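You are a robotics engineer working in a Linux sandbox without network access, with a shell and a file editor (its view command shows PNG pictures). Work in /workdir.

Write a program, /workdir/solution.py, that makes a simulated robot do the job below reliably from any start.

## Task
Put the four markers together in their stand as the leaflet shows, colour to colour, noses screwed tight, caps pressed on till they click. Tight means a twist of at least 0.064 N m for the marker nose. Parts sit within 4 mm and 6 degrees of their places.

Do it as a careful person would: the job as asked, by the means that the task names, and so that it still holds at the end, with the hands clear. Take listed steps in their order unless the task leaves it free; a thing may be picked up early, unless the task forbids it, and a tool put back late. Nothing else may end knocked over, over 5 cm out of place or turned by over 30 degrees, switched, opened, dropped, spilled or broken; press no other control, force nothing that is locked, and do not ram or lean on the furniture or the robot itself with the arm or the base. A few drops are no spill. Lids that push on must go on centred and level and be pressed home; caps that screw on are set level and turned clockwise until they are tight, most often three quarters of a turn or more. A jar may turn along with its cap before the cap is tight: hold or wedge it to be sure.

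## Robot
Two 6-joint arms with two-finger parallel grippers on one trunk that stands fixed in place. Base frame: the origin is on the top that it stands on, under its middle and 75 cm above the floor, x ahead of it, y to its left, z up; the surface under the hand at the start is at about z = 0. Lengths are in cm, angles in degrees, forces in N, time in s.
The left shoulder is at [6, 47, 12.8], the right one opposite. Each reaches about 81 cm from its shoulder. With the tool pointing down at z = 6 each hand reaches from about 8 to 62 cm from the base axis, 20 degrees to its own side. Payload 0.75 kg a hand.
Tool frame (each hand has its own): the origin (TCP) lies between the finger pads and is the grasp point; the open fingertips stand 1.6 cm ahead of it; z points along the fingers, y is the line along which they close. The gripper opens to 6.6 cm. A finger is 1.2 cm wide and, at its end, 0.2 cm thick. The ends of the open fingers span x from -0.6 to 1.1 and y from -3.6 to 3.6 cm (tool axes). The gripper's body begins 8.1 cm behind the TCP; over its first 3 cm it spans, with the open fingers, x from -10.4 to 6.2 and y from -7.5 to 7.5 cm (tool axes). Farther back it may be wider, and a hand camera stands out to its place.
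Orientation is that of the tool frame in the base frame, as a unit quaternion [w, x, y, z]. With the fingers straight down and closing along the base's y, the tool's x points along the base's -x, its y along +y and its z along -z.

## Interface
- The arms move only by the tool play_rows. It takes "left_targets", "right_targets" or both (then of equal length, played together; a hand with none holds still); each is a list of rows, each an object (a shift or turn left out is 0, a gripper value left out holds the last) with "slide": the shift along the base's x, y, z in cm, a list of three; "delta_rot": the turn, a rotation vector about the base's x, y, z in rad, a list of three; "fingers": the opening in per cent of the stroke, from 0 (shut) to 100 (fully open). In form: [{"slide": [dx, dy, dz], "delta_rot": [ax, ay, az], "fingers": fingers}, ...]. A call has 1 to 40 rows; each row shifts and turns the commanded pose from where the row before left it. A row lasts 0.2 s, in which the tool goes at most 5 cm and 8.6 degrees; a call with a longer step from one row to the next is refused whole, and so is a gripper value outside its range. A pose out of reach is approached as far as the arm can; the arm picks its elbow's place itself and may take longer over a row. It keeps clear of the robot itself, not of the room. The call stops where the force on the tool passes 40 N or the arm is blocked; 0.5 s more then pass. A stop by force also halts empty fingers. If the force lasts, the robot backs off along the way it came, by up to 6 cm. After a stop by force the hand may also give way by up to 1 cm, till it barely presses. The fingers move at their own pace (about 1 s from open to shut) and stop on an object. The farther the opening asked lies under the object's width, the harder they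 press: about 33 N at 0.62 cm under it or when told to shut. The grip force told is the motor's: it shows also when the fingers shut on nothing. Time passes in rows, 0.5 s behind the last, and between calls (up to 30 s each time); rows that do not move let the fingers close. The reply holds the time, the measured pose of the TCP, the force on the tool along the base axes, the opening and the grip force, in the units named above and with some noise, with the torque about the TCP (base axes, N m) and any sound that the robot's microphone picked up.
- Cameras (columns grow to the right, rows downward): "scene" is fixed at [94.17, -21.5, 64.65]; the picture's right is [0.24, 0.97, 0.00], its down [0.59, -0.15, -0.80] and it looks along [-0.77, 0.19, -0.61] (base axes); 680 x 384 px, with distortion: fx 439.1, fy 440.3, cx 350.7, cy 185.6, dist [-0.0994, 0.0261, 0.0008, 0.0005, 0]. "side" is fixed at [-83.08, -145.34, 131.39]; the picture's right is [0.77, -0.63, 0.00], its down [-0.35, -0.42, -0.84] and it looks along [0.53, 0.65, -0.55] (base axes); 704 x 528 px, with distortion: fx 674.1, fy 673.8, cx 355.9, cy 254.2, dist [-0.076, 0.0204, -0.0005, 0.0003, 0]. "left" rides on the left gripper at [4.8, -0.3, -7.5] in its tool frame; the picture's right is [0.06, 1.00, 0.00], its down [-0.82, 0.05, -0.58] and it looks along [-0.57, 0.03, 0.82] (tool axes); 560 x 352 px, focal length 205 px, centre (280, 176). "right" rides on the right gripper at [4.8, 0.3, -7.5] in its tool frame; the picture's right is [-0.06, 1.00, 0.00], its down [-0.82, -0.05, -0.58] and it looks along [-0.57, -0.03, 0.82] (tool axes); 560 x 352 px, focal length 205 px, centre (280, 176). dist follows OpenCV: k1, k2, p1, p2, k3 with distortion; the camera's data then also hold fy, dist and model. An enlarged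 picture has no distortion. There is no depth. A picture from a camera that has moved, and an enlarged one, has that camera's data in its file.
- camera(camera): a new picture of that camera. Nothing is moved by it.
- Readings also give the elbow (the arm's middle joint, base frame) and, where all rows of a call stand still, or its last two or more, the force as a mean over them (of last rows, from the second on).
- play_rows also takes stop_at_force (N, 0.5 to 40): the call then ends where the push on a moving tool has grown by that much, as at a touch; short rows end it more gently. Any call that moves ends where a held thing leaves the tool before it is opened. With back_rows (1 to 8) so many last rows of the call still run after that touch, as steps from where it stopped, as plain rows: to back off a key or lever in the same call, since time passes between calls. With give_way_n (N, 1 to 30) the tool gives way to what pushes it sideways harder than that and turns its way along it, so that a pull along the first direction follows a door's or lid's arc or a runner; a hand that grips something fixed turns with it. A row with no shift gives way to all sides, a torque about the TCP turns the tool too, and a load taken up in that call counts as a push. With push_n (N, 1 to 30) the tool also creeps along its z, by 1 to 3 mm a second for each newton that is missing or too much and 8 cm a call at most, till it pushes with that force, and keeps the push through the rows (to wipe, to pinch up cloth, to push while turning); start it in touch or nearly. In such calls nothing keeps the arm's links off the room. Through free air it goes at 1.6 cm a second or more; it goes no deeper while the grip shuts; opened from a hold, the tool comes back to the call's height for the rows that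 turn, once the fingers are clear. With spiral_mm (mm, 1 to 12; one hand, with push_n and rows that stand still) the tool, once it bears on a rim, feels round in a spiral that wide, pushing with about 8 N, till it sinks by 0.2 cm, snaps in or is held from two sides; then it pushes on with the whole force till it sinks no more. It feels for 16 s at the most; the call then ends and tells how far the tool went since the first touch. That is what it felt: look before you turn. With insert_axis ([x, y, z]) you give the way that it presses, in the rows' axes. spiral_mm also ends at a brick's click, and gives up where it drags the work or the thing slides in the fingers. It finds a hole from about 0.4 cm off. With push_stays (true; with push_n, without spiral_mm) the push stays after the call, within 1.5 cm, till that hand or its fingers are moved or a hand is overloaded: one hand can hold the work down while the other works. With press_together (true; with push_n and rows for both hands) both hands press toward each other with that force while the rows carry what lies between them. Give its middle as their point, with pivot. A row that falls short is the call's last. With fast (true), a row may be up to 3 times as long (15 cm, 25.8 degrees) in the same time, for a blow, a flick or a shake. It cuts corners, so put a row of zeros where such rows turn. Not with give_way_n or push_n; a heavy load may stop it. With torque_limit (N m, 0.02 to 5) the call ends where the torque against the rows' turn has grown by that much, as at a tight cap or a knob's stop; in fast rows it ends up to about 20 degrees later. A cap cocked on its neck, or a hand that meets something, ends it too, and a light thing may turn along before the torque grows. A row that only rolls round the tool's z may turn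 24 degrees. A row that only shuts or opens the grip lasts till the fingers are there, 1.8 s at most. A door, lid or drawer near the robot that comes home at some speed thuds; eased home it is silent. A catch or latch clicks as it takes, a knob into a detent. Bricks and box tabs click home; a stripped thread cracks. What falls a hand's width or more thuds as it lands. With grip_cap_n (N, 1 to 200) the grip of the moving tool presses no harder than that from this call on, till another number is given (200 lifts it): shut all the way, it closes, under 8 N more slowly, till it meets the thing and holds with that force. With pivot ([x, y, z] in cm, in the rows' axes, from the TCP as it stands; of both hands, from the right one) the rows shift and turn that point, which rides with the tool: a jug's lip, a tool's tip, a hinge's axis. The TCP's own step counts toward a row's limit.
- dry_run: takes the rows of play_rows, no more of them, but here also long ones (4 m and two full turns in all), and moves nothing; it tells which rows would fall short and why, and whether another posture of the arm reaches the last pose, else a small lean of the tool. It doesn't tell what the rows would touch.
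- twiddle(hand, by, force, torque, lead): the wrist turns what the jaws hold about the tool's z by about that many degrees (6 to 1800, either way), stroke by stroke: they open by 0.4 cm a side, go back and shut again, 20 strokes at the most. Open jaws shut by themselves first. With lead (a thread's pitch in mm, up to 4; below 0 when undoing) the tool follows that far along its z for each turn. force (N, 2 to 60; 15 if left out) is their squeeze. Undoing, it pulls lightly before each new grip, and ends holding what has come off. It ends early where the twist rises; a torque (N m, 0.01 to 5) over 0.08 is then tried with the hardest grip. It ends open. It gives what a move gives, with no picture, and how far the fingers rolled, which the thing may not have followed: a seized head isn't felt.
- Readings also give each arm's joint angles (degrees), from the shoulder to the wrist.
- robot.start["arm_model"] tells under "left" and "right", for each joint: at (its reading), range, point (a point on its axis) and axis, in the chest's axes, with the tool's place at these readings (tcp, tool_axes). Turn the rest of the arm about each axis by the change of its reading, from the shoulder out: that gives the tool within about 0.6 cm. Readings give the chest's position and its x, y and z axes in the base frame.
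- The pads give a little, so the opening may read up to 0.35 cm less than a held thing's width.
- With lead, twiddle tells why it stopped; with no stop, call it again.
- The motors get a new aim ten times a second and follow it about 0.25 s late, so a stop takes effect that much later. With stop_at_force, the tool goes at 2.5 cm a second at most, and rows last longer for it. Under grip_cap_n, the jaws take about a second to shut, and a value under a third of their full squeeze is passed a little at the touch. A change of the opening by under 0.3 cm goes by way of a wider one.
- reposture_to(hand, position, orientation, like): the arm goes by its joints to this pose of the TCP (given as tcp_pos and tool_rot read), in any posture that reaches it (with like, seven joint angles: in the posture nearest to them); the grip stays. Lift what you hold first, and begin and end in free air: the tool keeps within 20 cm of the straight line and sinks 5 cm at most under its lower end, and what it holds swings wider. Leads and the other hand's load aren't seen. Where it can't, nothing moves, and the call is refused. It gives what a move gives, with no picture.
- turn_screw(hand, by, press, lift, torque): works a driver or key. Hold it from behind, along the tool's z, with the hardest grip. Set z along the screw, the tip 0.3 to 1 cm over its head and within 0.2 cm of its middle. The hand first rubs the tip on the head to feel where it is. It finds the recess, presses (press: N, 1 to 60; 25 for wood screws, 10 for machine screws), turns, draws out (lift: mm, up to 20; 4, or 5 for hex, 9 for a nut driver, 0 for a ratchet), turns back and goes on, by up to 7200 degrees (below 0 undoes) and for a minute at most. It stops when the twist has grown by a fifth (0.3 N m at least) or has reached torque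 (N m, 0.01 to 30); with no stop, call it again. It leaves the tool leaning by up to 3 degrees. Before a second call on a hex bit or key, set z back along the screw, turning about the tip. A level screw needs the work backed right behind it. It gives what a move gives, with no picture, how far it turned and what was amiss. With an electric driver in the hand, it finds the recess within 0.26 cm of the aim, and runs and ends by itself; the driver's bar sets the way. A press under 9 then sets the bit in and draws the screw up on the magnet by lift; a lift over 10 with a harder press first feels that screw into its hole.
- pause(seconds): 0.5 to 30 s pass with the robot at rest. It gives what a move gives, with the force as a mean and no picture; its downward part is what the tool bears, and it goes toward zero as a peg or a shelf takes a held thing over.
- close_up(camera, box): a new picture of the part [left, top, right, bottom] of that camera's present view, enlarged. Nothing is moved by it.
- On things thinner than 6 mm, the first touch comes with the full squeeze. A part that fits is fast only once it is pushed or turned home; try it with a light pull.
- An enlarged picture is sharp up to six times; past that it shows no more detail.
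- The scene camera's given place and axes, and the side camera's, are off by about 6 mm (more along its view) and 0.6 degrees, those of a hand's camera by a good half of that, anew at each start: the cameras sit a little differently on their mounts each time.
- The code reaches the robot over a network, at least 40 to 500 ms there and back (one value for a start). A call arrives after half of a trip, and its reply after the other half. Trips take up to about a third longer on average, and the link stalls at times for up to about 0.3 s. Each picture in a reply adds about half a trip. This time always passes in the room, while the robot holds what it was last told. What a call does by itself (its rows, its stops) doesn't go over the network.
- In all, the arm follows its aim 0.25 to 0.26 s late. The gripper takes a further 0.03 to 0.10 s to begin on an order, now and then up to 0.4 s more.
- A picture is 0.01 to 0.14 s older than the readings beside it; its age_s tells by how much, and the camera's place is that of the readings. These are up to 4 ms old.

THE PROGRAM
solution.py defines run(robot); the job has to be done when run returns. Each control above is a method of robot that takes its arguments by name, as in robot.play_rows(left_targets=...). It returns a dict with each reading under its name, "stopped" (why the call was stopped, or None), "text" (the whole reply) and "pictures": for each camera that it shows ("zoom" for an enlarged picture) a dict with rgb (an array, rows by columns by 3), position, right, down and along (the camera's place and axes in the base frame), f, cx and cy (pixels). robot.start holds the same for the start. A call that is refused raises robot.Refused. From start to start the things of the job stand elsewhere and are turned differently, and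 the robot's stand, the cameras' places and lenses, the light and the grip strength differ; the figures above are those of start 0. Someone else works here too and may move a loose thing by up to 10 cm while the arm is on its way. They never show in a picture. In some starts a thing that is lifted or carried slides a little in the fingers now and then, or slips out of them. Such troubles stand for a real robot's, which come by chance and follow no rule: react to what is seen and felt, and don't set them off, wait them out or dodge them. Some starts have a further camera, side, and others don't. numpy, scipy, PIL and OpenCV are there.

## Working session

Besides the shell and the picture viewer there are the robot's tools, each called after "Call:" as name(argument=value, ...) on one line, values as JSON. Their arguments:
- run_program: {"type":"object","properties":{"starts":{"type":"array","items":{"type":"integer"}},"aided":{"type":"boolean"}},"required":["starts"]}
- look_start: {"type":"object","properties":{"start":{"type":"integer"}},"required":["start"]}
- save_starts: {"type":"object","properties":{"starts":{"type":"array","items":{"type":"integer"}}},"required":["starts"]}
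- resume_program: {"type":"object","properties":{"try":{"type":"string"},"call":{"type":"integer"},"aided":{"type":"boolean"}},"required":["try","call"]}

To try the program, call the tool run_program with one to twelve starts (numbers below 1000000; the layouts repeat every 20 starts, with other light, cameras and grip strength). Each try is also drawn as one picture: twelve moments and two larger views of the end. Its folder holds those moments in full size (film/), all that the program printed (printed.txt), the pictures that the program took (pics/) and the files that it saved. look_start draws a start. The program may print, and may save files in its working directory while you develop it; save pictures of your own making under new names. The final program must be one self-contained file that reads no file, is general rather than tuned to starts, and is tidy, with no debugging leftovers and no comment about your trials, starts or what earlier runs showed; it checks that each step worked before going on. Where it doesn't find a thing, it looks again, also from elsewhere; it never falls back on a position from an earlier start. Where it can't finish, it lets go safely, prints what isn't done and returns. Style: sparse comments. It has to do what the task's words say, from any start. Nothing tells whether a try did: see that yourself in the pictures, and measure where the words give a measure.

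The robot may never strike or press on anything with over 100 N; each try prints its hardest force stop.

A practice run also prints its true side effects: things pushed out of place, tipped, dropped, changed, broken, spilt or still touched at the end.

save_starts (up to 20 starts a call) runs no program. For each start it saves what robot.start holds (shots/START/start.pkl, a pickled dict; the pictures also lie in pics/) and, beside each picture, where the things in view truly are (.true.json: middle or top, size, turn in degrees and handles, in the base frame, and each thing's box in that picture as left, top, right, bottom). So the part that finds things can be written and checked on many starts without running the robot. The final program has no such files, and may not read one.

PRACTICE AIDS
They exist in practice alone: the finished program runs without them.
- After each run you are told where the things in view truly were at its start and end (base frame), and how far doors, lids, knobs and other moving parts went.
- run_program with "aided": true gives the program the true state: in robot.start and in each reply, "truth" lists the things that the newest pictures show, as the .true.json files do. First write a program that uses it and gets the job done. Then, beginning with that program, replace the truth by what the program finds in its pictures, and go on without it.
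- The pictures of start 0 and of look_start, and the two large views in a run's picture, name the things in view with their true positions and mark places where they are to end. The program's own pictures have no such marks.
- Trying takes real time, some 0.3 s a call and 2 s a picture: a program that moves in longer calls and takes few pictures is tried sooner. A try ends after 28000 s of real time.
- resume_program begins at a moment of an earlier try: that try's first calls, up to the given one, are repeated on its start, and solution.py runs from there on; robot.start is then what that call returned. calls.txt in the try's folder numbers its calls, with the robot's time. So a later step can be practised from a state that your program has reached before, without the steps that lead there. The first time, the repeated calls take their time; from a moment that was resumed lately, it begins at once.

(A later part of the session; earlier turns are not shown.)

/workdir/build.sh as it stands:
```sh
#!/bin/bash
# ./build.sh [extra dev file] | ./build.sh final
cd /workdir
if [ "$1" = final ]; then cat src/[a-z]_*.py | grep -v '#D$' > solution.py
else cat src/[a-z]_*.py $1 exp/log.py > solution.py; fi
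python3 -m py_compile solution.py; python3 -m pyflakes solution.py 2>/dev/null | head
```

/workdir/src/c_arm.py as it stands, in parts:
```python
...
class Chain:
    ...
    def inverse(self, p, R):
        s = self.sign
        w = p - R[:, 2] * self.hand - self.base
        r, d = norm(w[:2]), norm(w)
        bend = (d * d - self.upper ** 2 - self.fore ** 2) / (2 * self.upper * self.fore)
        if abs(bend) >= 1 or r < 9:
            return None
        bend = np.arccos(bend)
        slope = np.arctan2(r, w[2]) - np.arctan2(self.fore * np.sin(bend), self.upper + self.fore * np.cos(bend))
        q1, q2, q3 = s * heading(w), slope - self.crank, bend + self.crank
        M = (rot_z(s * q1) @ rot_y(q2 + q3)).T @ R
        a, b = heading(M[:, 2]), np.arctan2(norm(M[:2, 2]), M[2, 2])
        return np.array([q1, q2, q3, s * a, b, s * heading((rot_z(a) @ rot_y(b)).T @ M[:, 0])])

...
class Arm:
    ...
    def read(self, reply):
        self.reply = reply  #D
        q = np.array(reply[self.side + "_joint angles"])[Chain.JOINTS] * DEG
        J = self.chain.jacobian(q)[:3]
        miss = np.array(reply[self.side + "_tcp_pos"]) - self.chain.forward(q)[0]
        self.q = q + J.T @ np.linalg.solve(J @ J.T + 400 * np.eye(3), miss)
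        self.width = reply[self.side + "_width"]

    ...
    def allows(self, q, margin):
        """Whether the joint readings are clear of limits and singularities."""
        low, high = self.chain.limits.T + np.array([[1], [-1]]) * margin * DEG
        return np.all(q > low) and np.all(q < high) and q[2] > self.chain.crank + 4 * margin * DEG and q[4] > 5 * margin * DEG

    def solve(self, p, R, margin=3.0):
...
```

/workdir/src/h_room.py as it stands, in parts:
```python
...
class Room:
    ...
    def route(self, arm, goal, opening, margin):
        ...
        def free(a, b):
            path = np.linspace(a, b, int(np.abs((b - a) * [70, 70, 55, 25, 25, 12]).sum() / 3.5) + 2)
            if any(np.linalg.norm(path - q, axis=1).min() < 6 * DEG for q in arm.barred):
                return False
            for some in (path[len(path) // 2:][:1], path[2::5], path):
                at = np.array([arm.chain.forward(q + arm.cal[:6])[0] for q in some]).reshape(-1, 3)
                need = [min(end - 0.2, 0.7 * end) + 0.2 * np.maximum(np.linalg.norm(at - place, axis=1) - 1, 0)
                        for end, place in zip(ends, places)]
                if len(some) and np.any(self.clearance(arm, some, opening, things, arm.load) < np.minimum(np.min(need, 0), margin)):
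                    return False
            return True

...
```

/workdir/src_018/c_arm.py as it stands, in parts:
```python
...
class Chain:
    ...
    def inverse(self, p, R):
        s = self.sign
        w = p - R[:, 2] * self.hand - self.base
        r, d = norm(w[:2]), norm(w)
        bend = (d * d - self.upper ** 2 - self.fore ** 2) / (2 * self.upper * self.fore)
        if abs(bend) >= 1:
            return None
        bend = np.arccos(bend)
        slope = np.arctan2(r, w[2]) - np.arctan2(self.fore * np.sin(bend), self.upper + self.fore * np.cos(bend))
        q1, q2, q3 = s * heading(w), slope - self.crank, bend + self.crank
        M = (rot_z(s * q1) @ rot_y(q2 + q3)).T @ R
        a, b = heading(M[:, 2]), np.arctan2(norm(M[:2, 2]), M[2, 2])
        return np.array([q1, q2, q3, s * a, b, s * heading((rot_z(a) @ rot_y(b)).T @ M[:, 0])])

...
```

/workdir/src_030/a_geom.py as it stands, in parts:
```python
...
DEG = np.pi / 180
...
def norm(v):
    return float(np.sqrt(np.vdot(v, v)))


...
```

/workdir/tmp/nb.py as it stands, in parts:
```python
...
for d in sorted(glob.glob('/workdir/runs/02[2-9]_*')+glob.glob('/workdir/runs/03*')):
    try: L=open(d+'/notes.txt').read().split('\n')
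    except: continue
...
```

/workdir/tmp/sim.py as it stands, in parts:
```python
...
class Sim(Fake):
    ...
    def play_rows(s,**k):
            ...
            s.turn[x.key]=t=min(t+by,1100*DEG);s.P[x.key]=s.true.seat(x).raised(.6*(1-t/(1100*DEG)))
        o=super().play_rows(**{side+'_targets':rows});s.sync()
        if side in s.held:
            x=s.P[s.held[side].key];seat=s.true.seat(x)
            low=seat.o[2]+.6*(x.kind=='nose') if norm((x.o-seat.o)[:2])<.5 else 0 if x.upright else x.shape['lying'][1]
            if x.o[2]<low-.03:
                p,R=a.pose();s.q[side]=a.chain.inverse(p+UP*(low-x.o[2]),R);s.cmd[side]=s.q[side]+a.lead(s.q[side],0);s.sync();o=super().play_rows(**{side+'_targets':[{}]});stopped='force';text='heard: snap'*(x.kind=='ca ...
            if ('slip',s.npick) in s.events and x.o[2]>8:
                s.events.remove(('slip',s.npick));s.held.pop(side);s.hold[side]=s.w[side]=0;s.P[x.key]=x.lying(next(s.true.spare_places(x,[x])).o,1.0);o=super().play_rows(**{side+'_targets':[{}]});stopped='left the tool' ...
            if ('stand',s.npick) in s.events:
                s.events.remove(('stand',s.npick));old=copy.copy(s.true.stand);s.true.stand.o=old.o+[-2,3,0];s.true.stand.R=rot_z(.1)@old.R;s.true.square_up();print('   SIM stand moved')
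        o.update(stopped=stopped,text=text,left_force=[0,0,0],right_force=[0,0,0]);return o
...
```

```bash
cd /workdir/tmp; timeout 560 python3 sim.py 114 > s1.txt 2>&1; grep -v "  stand\|guesses" notes.txt | tail -n 42 | cut -c1-170
```

```text
  File "/workdir/src/z_main.py", line 550, in run
    if not job.attempt(job.work):
           ~~~~~~~~~~~^^^^^^^^^^
  File "/workdir/src/z_main.py", line 520, in attempt
    step(*arguments)
    ~~~~^^^^^^^^^^^^
  File "/workdir/src/z_main.py", line 535, in work
    if not self.attempt(self.install, key):
           ~~~~~~~~~~~~^^^^^^^^^^^^^^^^^^^
  File "/workdir/src/z_main.py", line 520, in attempt
    step(*arguments)
    ~~~~^^^^^^^^^^^^
  File "/workdir/src/z_main.py", line 481, in install
    height = self.inspect(key)
  File "/workdir/src/z_main.py", line 142, in inspect
    eye = eye or self.vantage(self.arms.values(), part.at(part.length - 2), part.at(np.linspace(0.3, 1, 4) * part.length),
                 ~~~~~~~~~~~~^^^^^^^^^^^^^^^^^^^^^^^^^^^^^^^^^^^^^^^^^^^^^^^^^^^^^^^^^^^^^^^^^^^^^^^^^^^^^^^^^^^^^^^^^^^^^
                              lambda yaw: 0.3 * self.tries[key] * np.cos(yaw - favoured),
                              ^^^^^^^^^^^^^^^^^^^^^^^^^^^^^^^^^^^^^^^^^^^^^^^^^^^^^^^^^^^
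                              skip=self.column(part.colour) + [part, self.stand])
                              ^^^^^^^^^^^^^^^^^^^^^^^^^^^^^^^^^^^^^^^^^^^^^^^^^^^
  File "/workdir/src/i_plan.py", line 189, in vantage
    if self.move(eye, q, 6.6):
       ~~~~~~~~~^^^^^^^^^^^^^
  File "/workdir/src/h_room.py", line 86, in move
    if path is None or arm.follow([q for via in path for q in (via, via)], fingers=opening):
                       ~~~~~~~~~~^^^^^^^^^^^^^^^^^^^^^^^^^^^^^^^^^^^^^^^^^^^^^^^^^^^^^^^^^^
  File "/workdir/src/c_arm.py", line 214, in follow
    if not self.play(rows + [{} for _ in range(rest)], **options):
           ~~~~~~~~~^^^^^^^^^^^^^^^^^^^^^^^^^^^^^^^^^^^^^^^^^^^^^
  File "/workdir/src/c_arm.py", line 192, in play
    reply = self.robot.play_rows(**{self.side + "_targets": rows[i:i + 40]}, **options)
  File "/workdir/exp/log.py", line 20, in play_rows
    DEV['calls']+=1;r=s.r.play_rows(**k); DEV['clock']=r['clock']
                      ~~~~~~~~~~~~~^^^^^
  File "/workdir/tmp/sim.py", line 37, in play_rows
    o=super().play_rows(**{side+'_targets':rows});s.sync()
  File "/workdir/tmp/fake.py", line 14, in play_rows
    q=s.ch[side].inverse(p,R);assert q is not None;s.cmd[side]=q;a=types.SimpleNamespace(chain=s.ch[side]);b=Arm.band(a,q);a.band=lambda q:b;q=q-Arm.lead(a,q,0);s.q[side]
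                                     ^^^^^^^^^^^^^
AssertionError
```

```bash
cd /workdir; python3 - <<'E'
def sub(f,a,b):
    s=open(f).read();assert s.count(a)==1,(f,a,s.count(a));open(f,'w').write(s.replace(a,b))
sub('src/c_arm.py','''        low, high = self.chain.limits.T + np.array([[1], [-1]]) * margin * DEG
        return np.all(q > low) and np.all(q < high) and q[2] > self.chain.crank + 4 * margin * DEG and q[4] > 5 * margin * DEG
''','''        chain = self.chain
        low, high = chain.limits.T + np.array([[1], [-1]]) * margin * DEG
        wrist_out = chain.upper * np.sin(q[1] + chain.crank) + chain.fore * np.sin(q[1] + q[2])
        return (np.all(q > low) and np.all(q < high) and wrist_out > 9 + margin
                and q[2] > chain.crank + 4 * margin * DEG and q[4] > 5 * margin * DEG)
''')
sub('src/c_arm.py','if abs(bend) >= 1 or r < 9:','if abs(bend) >= 1:')
sub('src/h_room.py','''            if any(np.linalg.norm(path - q, axis=1).min() < 6 * DEG for q in arm.barred):
''','''            if not all(arm.allows(q, 0) for q in path[3::2]) or any(np.linalg.norm(path - q, axis=1).min() < 6 * DEG for q in arm.barred):
''')
E
./build.sh; cd tmp; sed -i 's/next(s.true.spare_places(x,\[x\]))/next(s.true.spare_places(x,s.arms.values()))/' sim.py; sed -i 's/assert q is not None;s.cmd\[side\]=q;/assert q is not None and np.abs(q-s.cmd[side]).max()<.6,(q,s.cmd[side]);s.cmd[side]=q;/' fake.py;  (timeout 570 python3 sim.py 114 > s1.txt 2>&1 & timeout 570 python3 sim.py 108 > s2.txt 2>&1; wait); tail -n 3 s1.txt s2.txt | cut -c1-200
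```

```text
==> s1.txt <==
   SIM fitted blue cap [-0.02 -0.02  0.07]
all four markers are assembled
clock 1170 cpu 195 real 196 pics 134

==> s2.txt <==
   SIM fitted green cap [-0.04 -0.08  1.04]
all four markers are assembled
clock 1173 cpu 181 real 185 pics 128
```

```bash
cd /workdir; ./build.sh; cp -r src src_031
```

```text
(no output)
```

Call:
run_program(starts=[653,654,674,648,643,655,656,641,649,644,658,673], aided=true)

```text
start 653: the program ran to its end; ended at 1631 s after 812 calls; force stops 0; side effects: none; picture: runs/031_start653/film.png
truly, at the start (base frame, cm): marker stand middle [15.6, 12.4, 1.9], turned 10.0 degrees; marker barrel middle [31.9, 34.0, 5.6], turned -90.0 degrees; ink cartridge middle [26.1, 27.0, 6.1], turned -90.0 degrees; marker barrel middle [20.3, 34.0, 5.6], turned -90.0 degrees; ink cartridge middle [37.7, 27.0, 6.1], turned -90.0 degrees; marker barrel middle [37.7, 34.0, 5.6], turned -90.0 degrees; ink cartridge middle [20.3, 27.0, 6.1], turned -90.0 degrees; marker barrel middle [26.1, 34.0, 5.6], turned -90.0 degrees; ink cartridge middle [31.9, 27.0, 6.1], turned -90.0 degrees; marker nose middle [15.7, -28.8, 3.0], turned -53.0 degrees; nib cap middle [31.2, -31.1, 2.0], turned -126.0 degrees; marker nose middle [35.1, -18.6, 3.8], turned 150.0 degrees; nib cap middle [35.1, -4.4, 2.0], turned 23.0 degrees; marker nose middle [44.3, -18.7, 3.0], turned -17.0 degrees; nib cap middle [12.6, -0.5, 2.0], turned -174.0 degrees; marker nose middle [28.7, -2.9, 3.0], turned 142.0 degrees
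truly, at the end (base frame, cm): marker stand middle [15.6, 12.4, 1.9], turned 10.0 degrees; marker barrel middle [5.8, 11.3, 5.5], turned 30.0 degrees; ink cartridge middle [5.8, 11.2, 6.4], turned -41.0 degrees; marker barrel middle [12.1, 12.3, 5.5], turned -76.0 degrees; ink cartridge middle [12.1, 12.4, 6.4], turned -124.0 degrees; marker barrel middle [18.7, 13.6, 5.5], turned 99.0 degrees; ink cartridge middle [18.7, 13.6, 6.4], turned 94.0 degrees; marker barrel middle [25.3, 14.8, 5.5], turned -78.0 degrees; ink cartridge middle [25.3, 14.7, 6.4], turned -42.0 degrees; marker nose middle [5.8, 11.2, 12.4], turned 36.0 degrees; nib cap middle [5.8, 11.2, 14.2], turned -139.0 degrees; marker nose middle [12.1, 12.3, 12.4], turned -107.0 degrees; nib cap middle [12.1, 12.3, 14.2], turned -5.0 degrees; marker nose middle [18.7, 13.6, 12.4], turned 165.0 degrees; nib cap middle [18.7, 13.6, 14.2], turned 125.0 degrees; marker nose middle [25.3, 14.8, 12.4], turned 41.0 degrees
all four markers are assembled
clock 1631 cpu 178 real 2385 pics 134

start 654: the program ran to its end; ended at 1499 s after 814 calls; force stops 0; side effects: none; picture: runs/031_start654/film.png
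truly, at the start (base frame, cm): marker stand middle [20.7, 13.7, 1.9], turned -165.0 degrees; marker barrel middle [36.9, 34.0, 5.6], turned -90.0 degrees; ink cartridge middle [31.1, 27.0, 6.1], turned -90.0 degrees; marker barrel middle [25.3, 34.0, 5.6], turned -90.0 degrees; ink cartridge middle [42.7, 27.0, 6.1], turned -90.0 degrees; marker barrel middle [42.7, 34.0, 5.6], turned -90.0 degrees; ink cartridge middle [25.3, 27.0, 6.1], turned -90.0 degrees; marker barrel middle [31.1, 34.0, 5.6], turned -90.0 degrees; ink cartridge middle [36.9, 27.0, 6.1], turned -90.0 degrees; marker nose middle [16.1, -13.5, 1.1], turned -127.0 degrees; nib cap middle [29.8, -2.0, 2.0], turned -167.0 degrees; marker nose middle [45.0, 12.6, 3.0], turned 9.0 degrees; nib cap middle [45.2, 4.4, 2.0], turned 156.0 degrees; marker nose middle [49.6, -32.0, 3.0], turned 50.0 degrees; nib cap middle [20.2, -24.8, 1.1], turned -32.0 degrees; marker nose middle [23.9, 0.5, 3.0], turned -77.0 degrees
truly, at the end (base frame, cm): marker stand middle [20.7, 13.7, 1.9], turned -165.0 degrees; marker barrel middle [30.3, 15.7, 5.5], turned 179.0 degrees; ink cartridge middle [30.4, 15.7, 6.4], turned 130.0 degrees; marker barrel middle [23.9, 13.9, 5.5], turned 69.0 degrees; ink cartridge middle [23.9, 13.9, 6.4], turned 175.0 degrees; marker barrel middle [17.6, 12.2, 5.5], turned 34.0 degrees; ink cartridge middle [17.6, 12.2, 6.4], turned 80.0 degrees; marker barrel middle [11.3, 10.5, 5.5], turned 132.0 degrees; ink cartridge middle [11.4, 10.6, 6.4], turned 56.0 degrees; marker nose middle [30.3, 15.7, 12.4], turned 112.0 degrees; nib cap middle [30.3, 15.7, 14.2], turned -59.0 degrees; marker nose middle [23.9, 13.9, 12.4], turned 97.0 degrees; nib cap middle [23.9, 13.9, 14.2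], turned 141.0 degrees; marker nose middle [17.6, 12.2, 12.4], turned -152.0 degrees; nib cap middle [17.6, 12.2, 14.2], turned 139.0 degrees; marker nose middle [11.3, 10.5, 12.4], turned -23.0 degrees
all four markers are assembled
clock 1498 cpu 173 real 2254 pics 130

start 674: the program ran to its end; ended at 1377 s after 772 calls; force stops 0; side effects: none; picture: runs/031_start674/film.png
truly, at the start (base frame, cm): marker stand middle [20.7, 13.7, 1.9], turned -165.0 degrees; marker barrel middle [36.9, 34.0, 5.6], turned -90.0 degrees; ink cartridge middle [31.1, 27.0, 6.1], turned -90.0 degrees; marker barrel middle [25.3, 34.0, 5.6], turned -90.0 degrees; ink cartridge middle [42.7, 27.0, 6.1], turned -90.0 degrees; marker barrel middle [42.7, 34.0, 5.6], turned -90.0 degrees; ink cartridge middle [25.3, 27.0, 6.1], turned -90.0 degrees; marker barrel middle [31.1, 34.0, 5.6], turned -90.0 degrees; ink cartridge middle [36.9, 27.0, 6.1], turned -90.0 degrees; marker nose middle [16.1, -13.5, 1.1], turned -127.0 degrees; nib cap middle [29.8, -2.0, 2.0], turned -167.0 degrees; marker nose middle [45.0, 12.6, 3.0], turned 9.0 degrees; nib cap middle [45.2, 4.4, 2.0], turned 156.0 degrees; marker nose middle [49.6, -32.0, 3.0], turned 50.0 degrees; nib cap middle [20.2, -24.8, 1.1], turned -32.0 degrees; marker nose middle [23.9, 0.5, 3.0], turned -77.0 degrees
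truly, at the end (base frame, cm): marker stand middle [20.7, 13.7, 1.9], turned -165.0 degrees; marker barrel middle [30.3, 15.7, 5.5], turned 107.0 degrees; ink cartridge middle [30.3, 15.7, 6.4], turned -36.0 degrees; marker barrel middle [24.0, 13.9, 5.5], turned 57.0 degrees; ink cartridge middle [24.0, 13.9, 6.4], turned 80.0 degrees; marker barrel middle [17.6, 12.2, 5.5], turned 141.0 degrees; ink cartridge middle [17.6, 12.2, 6.4], turned 78.0 degrees; marker barrel middle [11.4, 10.4, 5.5], turned 28.0 degrees; ink cartridge middle [11.4, 10.4, 6.4], turned 73.0 degrees; marker nose middle [30.3, 15.7, 12.4], turned 102.0 degrees; nib cap middle [30.3, 15.7, 14.2], turned 60.0 degrees; marker nose middle [24.0, 13.9, 12.4], turned 63.0 degrees; nib cap middle [24.0, 13.9, 14.2], turned 142.0 degrees; marker nose middle [17.6, 12.2, 12.4], turned -173.0 degrees; nib cap middle [17.6, 12.2, 14.2], turned 123.0 degrees; marker nose middle [11.4, 10.4, 12.4], turned -5.0 degrees
all four markers are assembled
clock 1377 cpu 178 real 2134 pics 132

start 648: the program ran to its end; ended at 1561 s after 732 calls; force stops 0; side effects: none; picture: runs/031_start648/film.png
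truly, at the start (base frame, cm): marker stand middle [22.2, -3.0, 1.9], turned 35.0 degrees; marker barrel middle [41.9, 24.0, 5.6], turned -90.0 degrees; ink cartridge middle [36.1, 17.0, 6.1], turned -90.0 degrees; marker barrel middle [30.3, 24.0, 5.6], turned -90.0 degrees; ink cartridge middle [47.7, 17.0, 6.1], turned -90.0 degrees; marker barrel middle [47.7, 24.0, 5.6], turned -90.0 degrees; ink cartridge middle [30.3, 17.0, 6.1], turned -90.0 degrees; marker barrel middle [36.1, 24.0, 5.6], turned -90.0 degrees; ink cartridge middle [41.9, 17.0, 6.1], turned -90.0 degrees; marker nose middle [45.3, 0.7, 3.0], turned 71.0 degrees; nib cap middle [32.2, -35.0, 1.1], turned 177.0 degrees; marker nose middle [51.6, 5.6, 3.0], turned -63.0 degrees; nib cap middle [50.4, -10.6, 2.0], turned 63.0 degrees; marker nose middle [46.1, -29.1, 3.8], turned 35.0 degrees; nib cap middle [25.3, -39.7, 2.0], turned 77.0 degrees; marker nose middle [23.0, -19.7, 3.0], turned -110.0 degrees
truly, at the end (base frame, cm): marker stand middle [22.1, -3.0, 1.9], turned 35.0 degrees; marker barrel middle [13.7, -8.3, 5.5], turned 46.0 degrees; ink cartridge middle [13.7, -8.2, 6.4], turned 59.0 degrees; marker barrel middle [19.1, -4.3, 5.5], turned 51.0 degrees; ink cartridge middle [19.1, -4.4, 6.4], turned 35.0 degrees; marker barrel middle [24.5, -0.5, 5.5], turned -146.0 degrees; ink cartridge middle [24.5, -0.6, 6.4], turned 58.0 degrees; marker barrel middle [29.9, 3.3, 5.5], turned -100.0 degrees; ink cartridge middle [29.9, 3.2, 6.4], turned 51.0 degrees; marker nose middle [13.7, -8.3, 12.4], turned -137.0 degrees; nib cap middle [13.7, -8.3, 14.2], turned 149.0 degrees; marker nose middle [19.1, -4.3, 12.4], turned 76.0 degrees; nib cap middle [19.1, -4.3, 14.2],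 turned 93.0 degrees; marker nose middle [24.5, -0.5, 12.4], turned 158.0 degrees; nib cap middle [24.5, -0.5, 14.2], turned -72.0 degrees; marker nose middle [29.9, 3.3, 12.4], turned -77.0 degrees
all four markers are assembled
clock 1560 cpu 174 real 2255 pics 130

start 643: the program ran to its end; ended at 1699 s after 764 calls; force stops 0; side effects: none; picture: runs/031_start643/film.png
truly, at the start (base frame, cm): marker stand middle [24.0, 5.8, 1.9], turned 144.0 degrees; marker barrel middle [41.9, 34.0, 5.6], turned -90.0 degrees; ink cartridge middle [36.1, 27.0, 6.1], turned -90.0 degrees; marker barrel middle [30.3, 34.0, 5.6], turned -90.0 degrees; ink cartridge middle [47.7, 27.0, 6.1], turned -90.0 degrees; marker barrel middle [47.7, 34.0, 5.6], turned -90.0 degrees; ink cartridge middle [30.3, 27.0, 6.1], turned -90.0 degrees; marker barrel middle [36.1, 34.0, 5.6], turned -90.0 degrees; ink cartridge middle [41.9, 27.0, 6.1], turned -90.0 degrees; marker nose middle [34.6, -34.8, 3.0], turned -121.0 degrees; nib cap middle [42.7, 1.7, 2.0], turned -142.0 degrees; marker nose middle [45.1, -6.7, 3.0], turned 167.0 degrees; nib cap middle [25.0, -6.0, 1.1], turned -98.0 degrees; marker nose middle [21.7, -19.7, 3.0], turned -130.0 degrees; nib cap middle [48.2, -0.6, 2.0], turned 63.0 degrees; marker nose middle [58.5, -21.2, 3.0], turned -82.0 degrees
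truly, at the end (base frame, cm): marker stand middle [24.0, 5.7, 1.9], turned 144.0 degrees; marker barrel middle [31.6, -0.5, 5.5], turned -17.0 degrees; ink cartridge middle [31.6, -0.5, 6.4], turned 8.0 degrees; marker barrel middle [26.2, 3.3, 5.5], turned 87.0 degrees; ink cartridge middle [26.2, 3.3, 6.4], turned -80.0 degrees; marker barrel middle [20.9, 7.2, 5.5], turned 52.0 degrees; ink cartridge middle [20.9, 7.2, 6.4], turned 128.0 degrees; marker barrel middle [15.5, 11.1, 5.5], turned 18.0 degrees; ink cartridge middle [15.6, 11.1, 6.4], turned 29.0 degrees; marker nose middle [31.6, -0.5, 12.4], turned -87.0 degrees; nib cap middle [31.6, -0.5, 14.2], turned 175.0 degrees; marker nose middle [26.2, 3.3, 12.4], turned 0.0 degrees; nib cap middle [26.2, 3.3, 14.2], turned -81.0 degrees; marker nose middle [20.9, 7.2, 12.4], turned -50.0 degrees; nib cap middle [20.9, 7.2, 14.2], turned 94.0 degrees; marker nose middle [15.5, 11.1, 12.4], turned 131.0 degrees
all four markers are assembled
clock 1699 cpu 173 real 2417 pics 134

start 655: the program ran to its end; ended at 1334 s after 766 calls; force stops 0; side effects: none; picture: runs/031_start655/film.png
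truly, at the start (base frame, cm): marker stand middle [21.0, 9.2, 1.9], turned -165.0 degrees; marker barrel middle [36.9, 29.0, 5.6], turned -90.0 degrees; ink cartridge middle [31.1, 22.0, 6.1], turned -90.0 degrees; marker barrel middle [25.3, 29.0, 5.6], turned -90.0 degrees; ink cartridge middle [42.7, 22.0, 6.1], turned -90.0 degrees; marker barrel middle [42.7, 29.0, 5.6], turned -90.0 degrees; ink cartridge middle [25.3, 22.0, 6.1], turned -90.0 degrees; marker barrel middle [31.1, 29.0, 5.6], turned -90.0 degrees; ink cartridge middle [36.9, 22.0, 6.1], turned -90.0 degrees; marker nose middle [18.2, -3.0, 3.0], turned -57.0 degrees; nib cap middle [29.2, -26.2, 2.8], turned 111.0 degrees; marker nose middle [22.2, -26.9, 3.8], turned -52.0 degrees; nib cap middle [17.9, -17.2, 2.0], turned 115.0 degrees; marker nose middle [37.0, -32.4, 3.0], turned -78.0 degrees; nib cap middle [40.1, -23.6, 2.8], turned -112.0 degrees; marker nose middle [36.5, -37.8, 3.0], turned 155.0 degrees
truly, at the end (base frame, cm): marker stand middle [21.0, 9.2, 1.9], turned -165.0 degrees; marker barrel middle [30.7, 11.2, 5.5], turned 113.0 degrees; ink cartridge middle [30.8, 11.2, 6.4], turned 156.0 degrees; marker barrel middle [24.3, 9.5, 5.5], turned 113.0 degrees; ink cartridge middle [24.3, 9.5, 6.4], turned 57.0 degrees; marker barrel middle [17.9, 7.8, 5.5], turned 69.0 degrees; ink cartridge middle [17.9, 7.8, 6.4], turned 74.0 degrees; marker barrel middle [11.6, 6.0, 5.5], turned 132.0 degrees; ink cartridge middle [11.6, 6.0, 6.4], turned 117.0 degrees; marker nose middle [30.7, 11.2, 12.4], turned -141.0 degrees; nib cap middle [30.7, 11.2, 14.2], turned 6.0 degrees; marker nose middle [24.3, 9.5, 12.4], turned -131.0 degrees; nib cap middle [24.3, 9.5, 14.2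], turned 7.0 degrees; marker nose middle [17.9, 7.8, 12.4], turned 71.0 degrees; nib cap middle [17.9, 7.8, 14.2], turned -68.0 degrees; marker nose middle [11.6, 6.0, 12.4], turned -42.0 degrees
all four markers are assembled
clock 1334 cpu 166 real 2088 pics 128

start 656: the program ran to its end; ended at 1516 s after 747 calls; force stops 0; side effects: none; picture: runs/031_start656/film.png
truly, at the start (base frame, cm): marker stand middle [23.2, 6.7, 1.9], turned 16.0 degrees; marker barrel middle [31.9, 29.0, 5.6], turned -90.0 degrees; ink cartridge middle [26.1, 22.0, 6.1], turned -90.0 degrees; marker barrel middle [20.3, 29.0, 5.6], turned -90.0 degrees; ink cartridge middle [37.7, 22.0, 6.1], turned -90.0 degrees; marker barrel middle [37.7, 29.0, 5.6], turned -90.0 degrees; ink cartridge middle [20.3, 22.0, 6.1], turned -90.0 degrees; marker barrel middle [26.1, 29.0, 5.6], turned -90.0 degrees; ink cartridge middle [31.9, 22.0, 6.1], turned -90.0 degrees; marker nose middle [23.6, -25.6, 3.8], turned -62.0 degrees; nib cap middle [32.6, -7.3, 2.0], turned -14.0 degrees; marker nose middle [19.5, -10.5, 3.0], turned -46.0 degrees; nib cap middle [34.0, -24.8, 2.8], turned 46.0 degrees; marker nose middle [35.9, -32.4, 3.0], turned -120.0 degrees; nib cap middle [28.9, -16.1, 2.8], turned -159.0 degrees; marker nose middle [46.7, -25.4, 3.0], turned 132.0 degrees
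truly, at the end (base frame, cm): marker stand middle [23.2, 6.7, 1.9], turned 16.0 degrees; marker barrel middle [13.6, 4.6, 5.5], turned -45.0 degrees; ink cartridge middle [13.6, 4.6, 6.4], turned -121.0 degrees; marker barrel middle [19.8, 6.3, 5.5], turned -111.0 degrees; ink cartridge middle [19.9, 6.3, 6.4], turned -96.0 degrees; marker barrel middle [26.2, 8.2, 5.5], turned -8.0 degrees; ink cartridge middle [26.2, 8.2, 6.4], turned -40.0 degrees; marker barrel middle [32.6, 10.0, 5.5], turned -113.0 degrees; ink cartridge middle [32.6, 9.9, 6.4], turned -57.0 degrees; marker nose middle [13.6, 4.6, 12.4], turned -176.0 degrees; nib cap middle [13.5, 4.6, 14.2], turned 18.0 degrees; marker nose middle [19.8, 6.3, 12.4], turned 129.0 degrees; nib cap middle [19.8, 6.3, 14.2], turned 76.0 degrees; marker nose middle [26.2, 8.2, 12.4], turned -19.0 degrees; nib cap middle [26.2, 8.2, 14.2], turned 111.0 degrees; marker nose middle [32.6, 10.0, 12.4], turned -136.0 degrees
all four markers are assembled
clock 1516 cpu 159 real 2238 pics 124

start 641: the program ran to its end; ended at 1646 s after 859 calls; force stops 0; side effects: none; picture: runs/031_start641/film.png
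truly, at the start (base frame, cm): marker stand middle [23.8, 2.1, 1.9], turned -27.0 degrees; marker barrel middle [36.9, 24.0, 5.6], turned -90.0 degrees; ink cartridge middle [31.1, 17.0, 6.1], turned -90.0 degrees; marker barrel middle [25.3, 24.0, 5.6], turned -90.0 degrees; ink cartridge middle [42.7, 17.0, 6.1], turned -90.0 degrees; marker barrel middle [42.7, 24.0, 5.6], turned -90.0 degrees; ink cartridge middle [25.3, 17.0, 6.1], turned -90.0 degrees; marker barrel middle [31.1, 24.0, 5.6], turned -90.0 degrees; ink cartridge middle [36.9, 17.0, 6.1], turned -90.0 degrees; marker nose middle [45.2, -42.6, 1.1], turned 42.0 degrees; nib cap middle [38.0, -32.8, 2.8], turned 147.0 degrees; marker nose middle [23.3, -36.1, 3.0], turned 81.0 degrees; nib cap middle [36.7, -13.2, 2.0], turned 171.0 degrees; marker nose middle [53.4, -27.8, 3.0], turned -34.0 degrees; nib cap middle [45.2, 2.4, 2.0], turned -44.0 degrees; marker nose middle [32.4, -13.7, 3.0], turned -88.0 degrees
truly, at the end (base frame, cm): marker stand middle [23.8, 2.1, 1.9], turned -27.0 degrees; marker barrel middle [15.2, 7.1, 5.5], turned 17.0 degrees; ink cartridge middle [15.2, 7.1, 6.4], turned 91.0 degrees; marker barrel middle [21.1, 4.2, 5.5], turned 135.0 degrees; ink cartridge middle [21.1, 4.2, 6.4], turned 128.0 degrees; marker barrel middle [27.1, 1.1, 5.5], turned -117.0 degrees; ink cartridge middle [27.1, 1.1, 6.4], turned 108.0 degrees; marker barrel middle [32.9, -1.8, 5.5], turned 23.0 degrees; ink cartridge middle [32.9, -1.8, 6.4], turned 68.0 degrees; marker nose middle [15.2, 7.1, 12.4], turned -94.0 degrees; nib cap middle [15.2, 7.1, 14.2], turned 73.0 degrees; marker nose middle [21.1, 4.2, 12.4], turned -134.0 degrees; nib cap middle [21.1, 4.2, 14.2], turned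 -160.0 degrees; marker nose middle [27.1, 1.1, 12.4], turned 165.0 degrees; nib cap middle [27.1, 1.1, 14.2], turned -60.0 degrees; marker nose middle [32.9, -1.8, 12.4], turned -34.0 degrees
all four markers are assembled
clock 1646 cpu 177 real 2383 pics 133

start 649: the program ran to its end; ended at 1662 s after 786 calls; force stops 0; side effects: none; picture: runs/031_start649/film.png
truly, at the start (base frame, cm): marker stand middle [31.6, 6.6, 1.9], turned -175.0 degrees; marker barrel middle [36.9, 29.0, 5.6], turned -90.0 degrees; ink cartridge middle [31.1, 22.0, 6.1], turned -90.0 degrees; marker barrel middle [25.3, 29.0, 5.6], turned -90.0 degrees; ink cartridge middle [42.7, 22.0, 6.1], turned -90.0 degrees; marker barrel middle [42.7, 29.0, 5.6], turned -90.0 degrees; ink cartridge middle [25.3, 22.0, 6.1], turned -90.0 degrees; marker barrel middle [31.1, 29.0, 5.6], turned -90.0 degrees; ink cartridge middle [36.9, 22.0, 6.1], turned -90.0 degrees; marker nose middle [39.8, -22.6, 3.8], turned 174.0 degrees; nib cap middle [51.6, -22.3, 2.0], turned 108.0 degrees; marker nose middle [40.6, -7.3, 3.0], turned -154.0 degrees; nib cap middle [19.0, -10.2, 2.0], turned -67.0 degrees; marker nose middle [34.4, -20.0, 3.8], turned 103.0 degrees; nib cap middle [35.5, -7.0, 2.0], turned 34.0 degrees; marker nose middle [17.2, -23.3, 3.0], turned 76.0 degrees
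truly, at the end (base frame, cm): marker stand middle [31.7, 6.6, 1.9], turned -175.0 degrees; marker barrel middle [41.5, 7.0, 5.5], turned -83.0 degrees; ink cartridge middle [41.5, 7.0, 6.4], turned 40.0 degrees; marker barrel middle [35.0, 6.3, 5.5], turned 59.0 degrees; ink cartridge middle [35.0, 6.3, 6.4], turned 41.0 degrees; marker barrel middle [28.4, 5.7, 5.5], turned 92.0 degrees; ink cartridge middle [28.4, 5.7, 6.4], turned 90.0 degrees; marker barrel middle [21.8, 5.1, 5.5], turned 54.0 degrees; ink cartridge middle [21.9, 5.2, 6.4], turned 50.0 degrees; marker nose middle [41.5, 7.0, 12.4], turned -123.0 degrees; nib cap middle [41.5, 7.0, 14.2], turned 62.0 degrees; marker nose middle [35.0, 6.3, 12.4], turned -20.0 degrees; nib cap middle [35.0, 6.3, 14.2], turned -66.0 degrees; marker nose middle [28.4, 5.7, 12.4], turned -112.0 degrees; nib cap middle [28.4, 5.7, 14.2], turned 34.0 degrees; marker nose middle [21.8, 5.1, 12.4], turned 140.0 degrees
all four markers are assembled
clock 1662 cpu 167 real 2360 pics 126

start 644: the program ran to its end; ended at 1661 s after 913 calls; force stops 0; side effects: none; picture: runs/031_start644/film.png
truly, at the start (base frame, cm): marker stand middle [35.4, 0.3, 1.9], turned 0.0 degrees; marker barrel middle [41.0, 34.1, 5.6], turned -89.0 degrees; ink cartridge middle [35.3, 27.0, 6.1], turned -89.0 degrees; marker barrel middle [29.4, 34.0, 5.6], turned -89.0 degrees; ink cartridge middle [46.9, 27.1, 6.1], turned -89.0 degrees; marker barrel middle [46.8, 34.1, 5.6], turned -89.0 degrees; ink cartridge middle [29.5, 27.0, 6.1], turned -89.0 degrees; marker barrel middle [35.2, 34.0, 5.6], turned -89.0 degrees; ink cartridge middle [41.1, 27.1, 6.1], turned -89.0 degrees; marker nose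 middle [38.5, -33.7, 3.0], turned 175.0 degrees; nib cap middle [38.7, -8.2, 2.0], turned -170.0 degrees; marker nose middle [46.1, 13.2, 3.0], turned 52.0 degrees; nib cap middle [31.8, -21.8, 2.8], turned -104.0 degrees; marker nose middle [18.0, -19.0, 1.1], turned 46.0 degrees; nib cap middle [46.5, -32.7, 2.0], turned -171.0 degrees; marker nose middle [29.5, -8.2, 3.0], turned 165.0 degrees
truly, at the end (base frame, cm): marker stand middle [35.4, 0.2, 1.9], turned 0.0 degrees; marker barrel middle [25.5, 0.9, 5.5], turned 66.0 degrees; ink cartridge middle [25.5, 0.8, 6.4], turned 38.0 degrees; marker barrel middle [32.2, 0.9, 5.5], turned 88.0 degrees; ink cartridge middle [32.2, 0.8, 6.4], turned 90.0 degrees; marker barrel middle [38.7, 0.8, 5.5], turned 32.0 degrees; ink cartridge middle [38.7, 0.7, 6.4], turned 70.0 degrees; marker barrel middle [45.3, 0.8, 5.5], turned -37.0 degrees; ink cartridge middle [45.4, 0.8, 6.4], turned -140.0 degrees; marker nose middle [25.5, 0.9, 12.4], turned 17.0 degrees; nib cap middle [25.5, 0.9, 14.2], turned 163.0 degrees; marker nose middle [32.2, 0.9, 12.4], turned -115.0 degrees; nib cap middle [32.2, 0.9, 14.2], turned 151.0 degrees; marker nose middle [38.7, 0.8, 12.4], turned -104.0 degrees; nib cap middle [38.7, 0.8, 14.2], turned -7.0 degrees; marker nose middle [45.3, 0.8, 12.4], turned -135.0 degrees
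all four markers are assembled
clock 1661 cpu 164 real 2476 pics 131

start 658: the program ran to its end; ended at 1612 s after 832 calls; force stops 0; side effects: none; picture: runs/031_start658/film.png
truly, at the start (base frame, cm): marker stand middle [26.1, 1.4, 1.9], turned -174.0 degrees; marker barrel middle [31.9, 29.0, 5.6], turned -90.0 degrees; ink cartridge middle [26.1, 22.0, 6.1], turned -90.0 degrees; marker barrel middle [20.3, 29.0, 5.6], turned -90.0 degrees; ink cartridge middle [37.7, 22.0, 6.1], turned -90.0 degrees; marker barrel middle [37.7, 29.0, 5.6], turned -90.0 degrees; ink cartridge middle [20.3, 22.0, 6.1], turned -90.0 degrees; marker barrel middle [26.1, 29.0, 5.6], turned -90.0 degrees; ink cartridge middle [31.9, 22.0, 6.1], turned -90.0 degrees; marker nose middle [13.3, -20.7, 3.0], turned -175.0 degrees; nib cap middle [35.8, -23.1, 2.8], turned -19.0 degrees; marker nose middle [38.9, -16.1, 3.8], turned -112.0 degrees; nib cap middle [20.4, -15.4, 2.8], turned -25.0 degrees; marker nose middle [38.4, 12.3, 3.0], turned 14.0 degrees; nib cap middle [18.6, -31.0, 1.1], turned -178.0 degrees; marker nose middle [30.2, -10.1, 3.0], turned 56.0 degrees
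truly, at the end (base frame, cm): marker stand middle [26.1, 1.4, 1.9], turned -174.0 degrees; marker barrel middle [36.0, 1.8, 5.5], turned 2.0 degrees; ink cartridge middle [36.0, 1.7, 6.4], turned 5.0 degrees; marker barrel middle [29.4, 1.1, 5.5], turned 131.0 degrees; ink cartridge middle [29.4, 1.1, 6.4], turned 54.0 degrees; marker barrel middle [22.9, 0.4, 5.5], turned -52.0 degrees; ink cartridge middle [22.9, 0.5, 6.4], turned 32.0 degrees; marker barrel middle [16.3, -0.2, 5.5], turned -75.0 degrees; ink cartridge middle [16.3, -0.2, 6.4], turned 75.0 degrees; marker nose middle [36.0, 1.8, 12.4], turned 52.0 degrees; nib cap middle [36.0, 1.8, 14.2], turned 74.0 degrees; marker nose middle [29.4, 1.1, 12.4], turned 81.0 degrees; nib cap middle [29.4, 1.1, 14.2], turned -43.0 degrees; marker nose middle [22.9, 0.4, 12.4], turned -54.0 degrees; nib cap middle [22.9, 0.4, 14.2], turned 103.0 degrees; marker nose middle [16.3, -0.2, 12.4], turned 150.0 degrees
black cap: the black cap is not where it was
all four markers are assembled
clock 1612 cpu 192 real 2422 pics 152

start 673: the program ran to its end; ended at 1468 s after 765 calls; force stops 0; side effects: none; picture: runs/031_start673/film.png
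truly, at the start (base frame, cm): marker stand middle [15.6, 12.4, 1.9], turned 10.0 degrees; marker barrel middle [31.9, 34.0, 5.6], turned -90.0 degrees; ink cartridge middle [26.1, 27.0, 6.1], turned -90.0 degrees; marker barrel middle [20.3, 34.0, 5.6], turned -90.0 degrees; ink cartridge middle [37.7, 27.0, 6.1], turned -90.0 degrees; marker barrel middle [37.7, 34.0, 5.6], turned -90.0 degrees; ink cartridge middle [20.3, 27.0, 6.1], turned -90.0 degrees; marker barrel middle [26.1, 34.0, 5.6], turned -90.0 degrees; ink cartridge middle [31.9, 27.0, 6.1], turned -90.0 degrees; marker nose middle [15.7, -28.8, 3.0], turned -53.0 degrees; nib cap middle [31.2, -31.1, 2.0], turned -126.0 degrees; marker nose middle [35.1, -18.6, 3.8], turned 150.0 degrees; nib cap middle [35.1, -4.4, 2.0], turned 23.0 degrees; marker nose middle [44.3, -18.7, 3.0], turned -17.0 degrees; nib cap middle [12.6, -0.5, 2.0], turned -174.0 degrees; marker nose middle [28.7, -2.9, 3.0], turned 142.0 degrees
truly, at the end (base frame, cm): marker stand middle [15.6, 12.4, 1.9], turned 10.0 degrees; marker barrel middle [5.7, 11.2, 5.5], turned -123.0 degrees; ink cartridge middle [5.7, 11.2, 6.4], turned 101.0 degrees; marker barrel middle [12.2, 12.3, 5.5], turned 89.0 degrees; ink cartridge middle [12.2, 12.3, 6.4], turned -139.0 degrees; marker barrel middle [18.7, 13.6, 5.5], turned 31.0 degrees; ink cartridge middle [18.7, 13.6, 6.4], turned -56.0 degrees; marker barrel middle [25.2, 14.8, 5.5], turned 18.0 degrees; ink cartridge middle [25.2, 14.9, 6.4], turned -110.0 degrees; marker nose middle [5.7, 11.2, 12.4], turned 79.0 degrees; nib cap middle [5.7, 11.2, 14.2], turned -133.0 degrees; marker nose middle [12.2, 12.3, 12.4], turned -134.0 degrees; nib cap middle [12.2, 12.3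, 14.2], turned 4.0 degrees; marker nose middle [18.7, 13.6, 12.4], turned 123.0 degrees; nib cap middle [18.7, 13.6, 14.2], turned 130.0 degrees; marker nose middle [25.2, 14.8, 12.4], turned 67.0 degrees
all four markers are assembled
clock 1468 cpu 174 real 2210 pics 126
```

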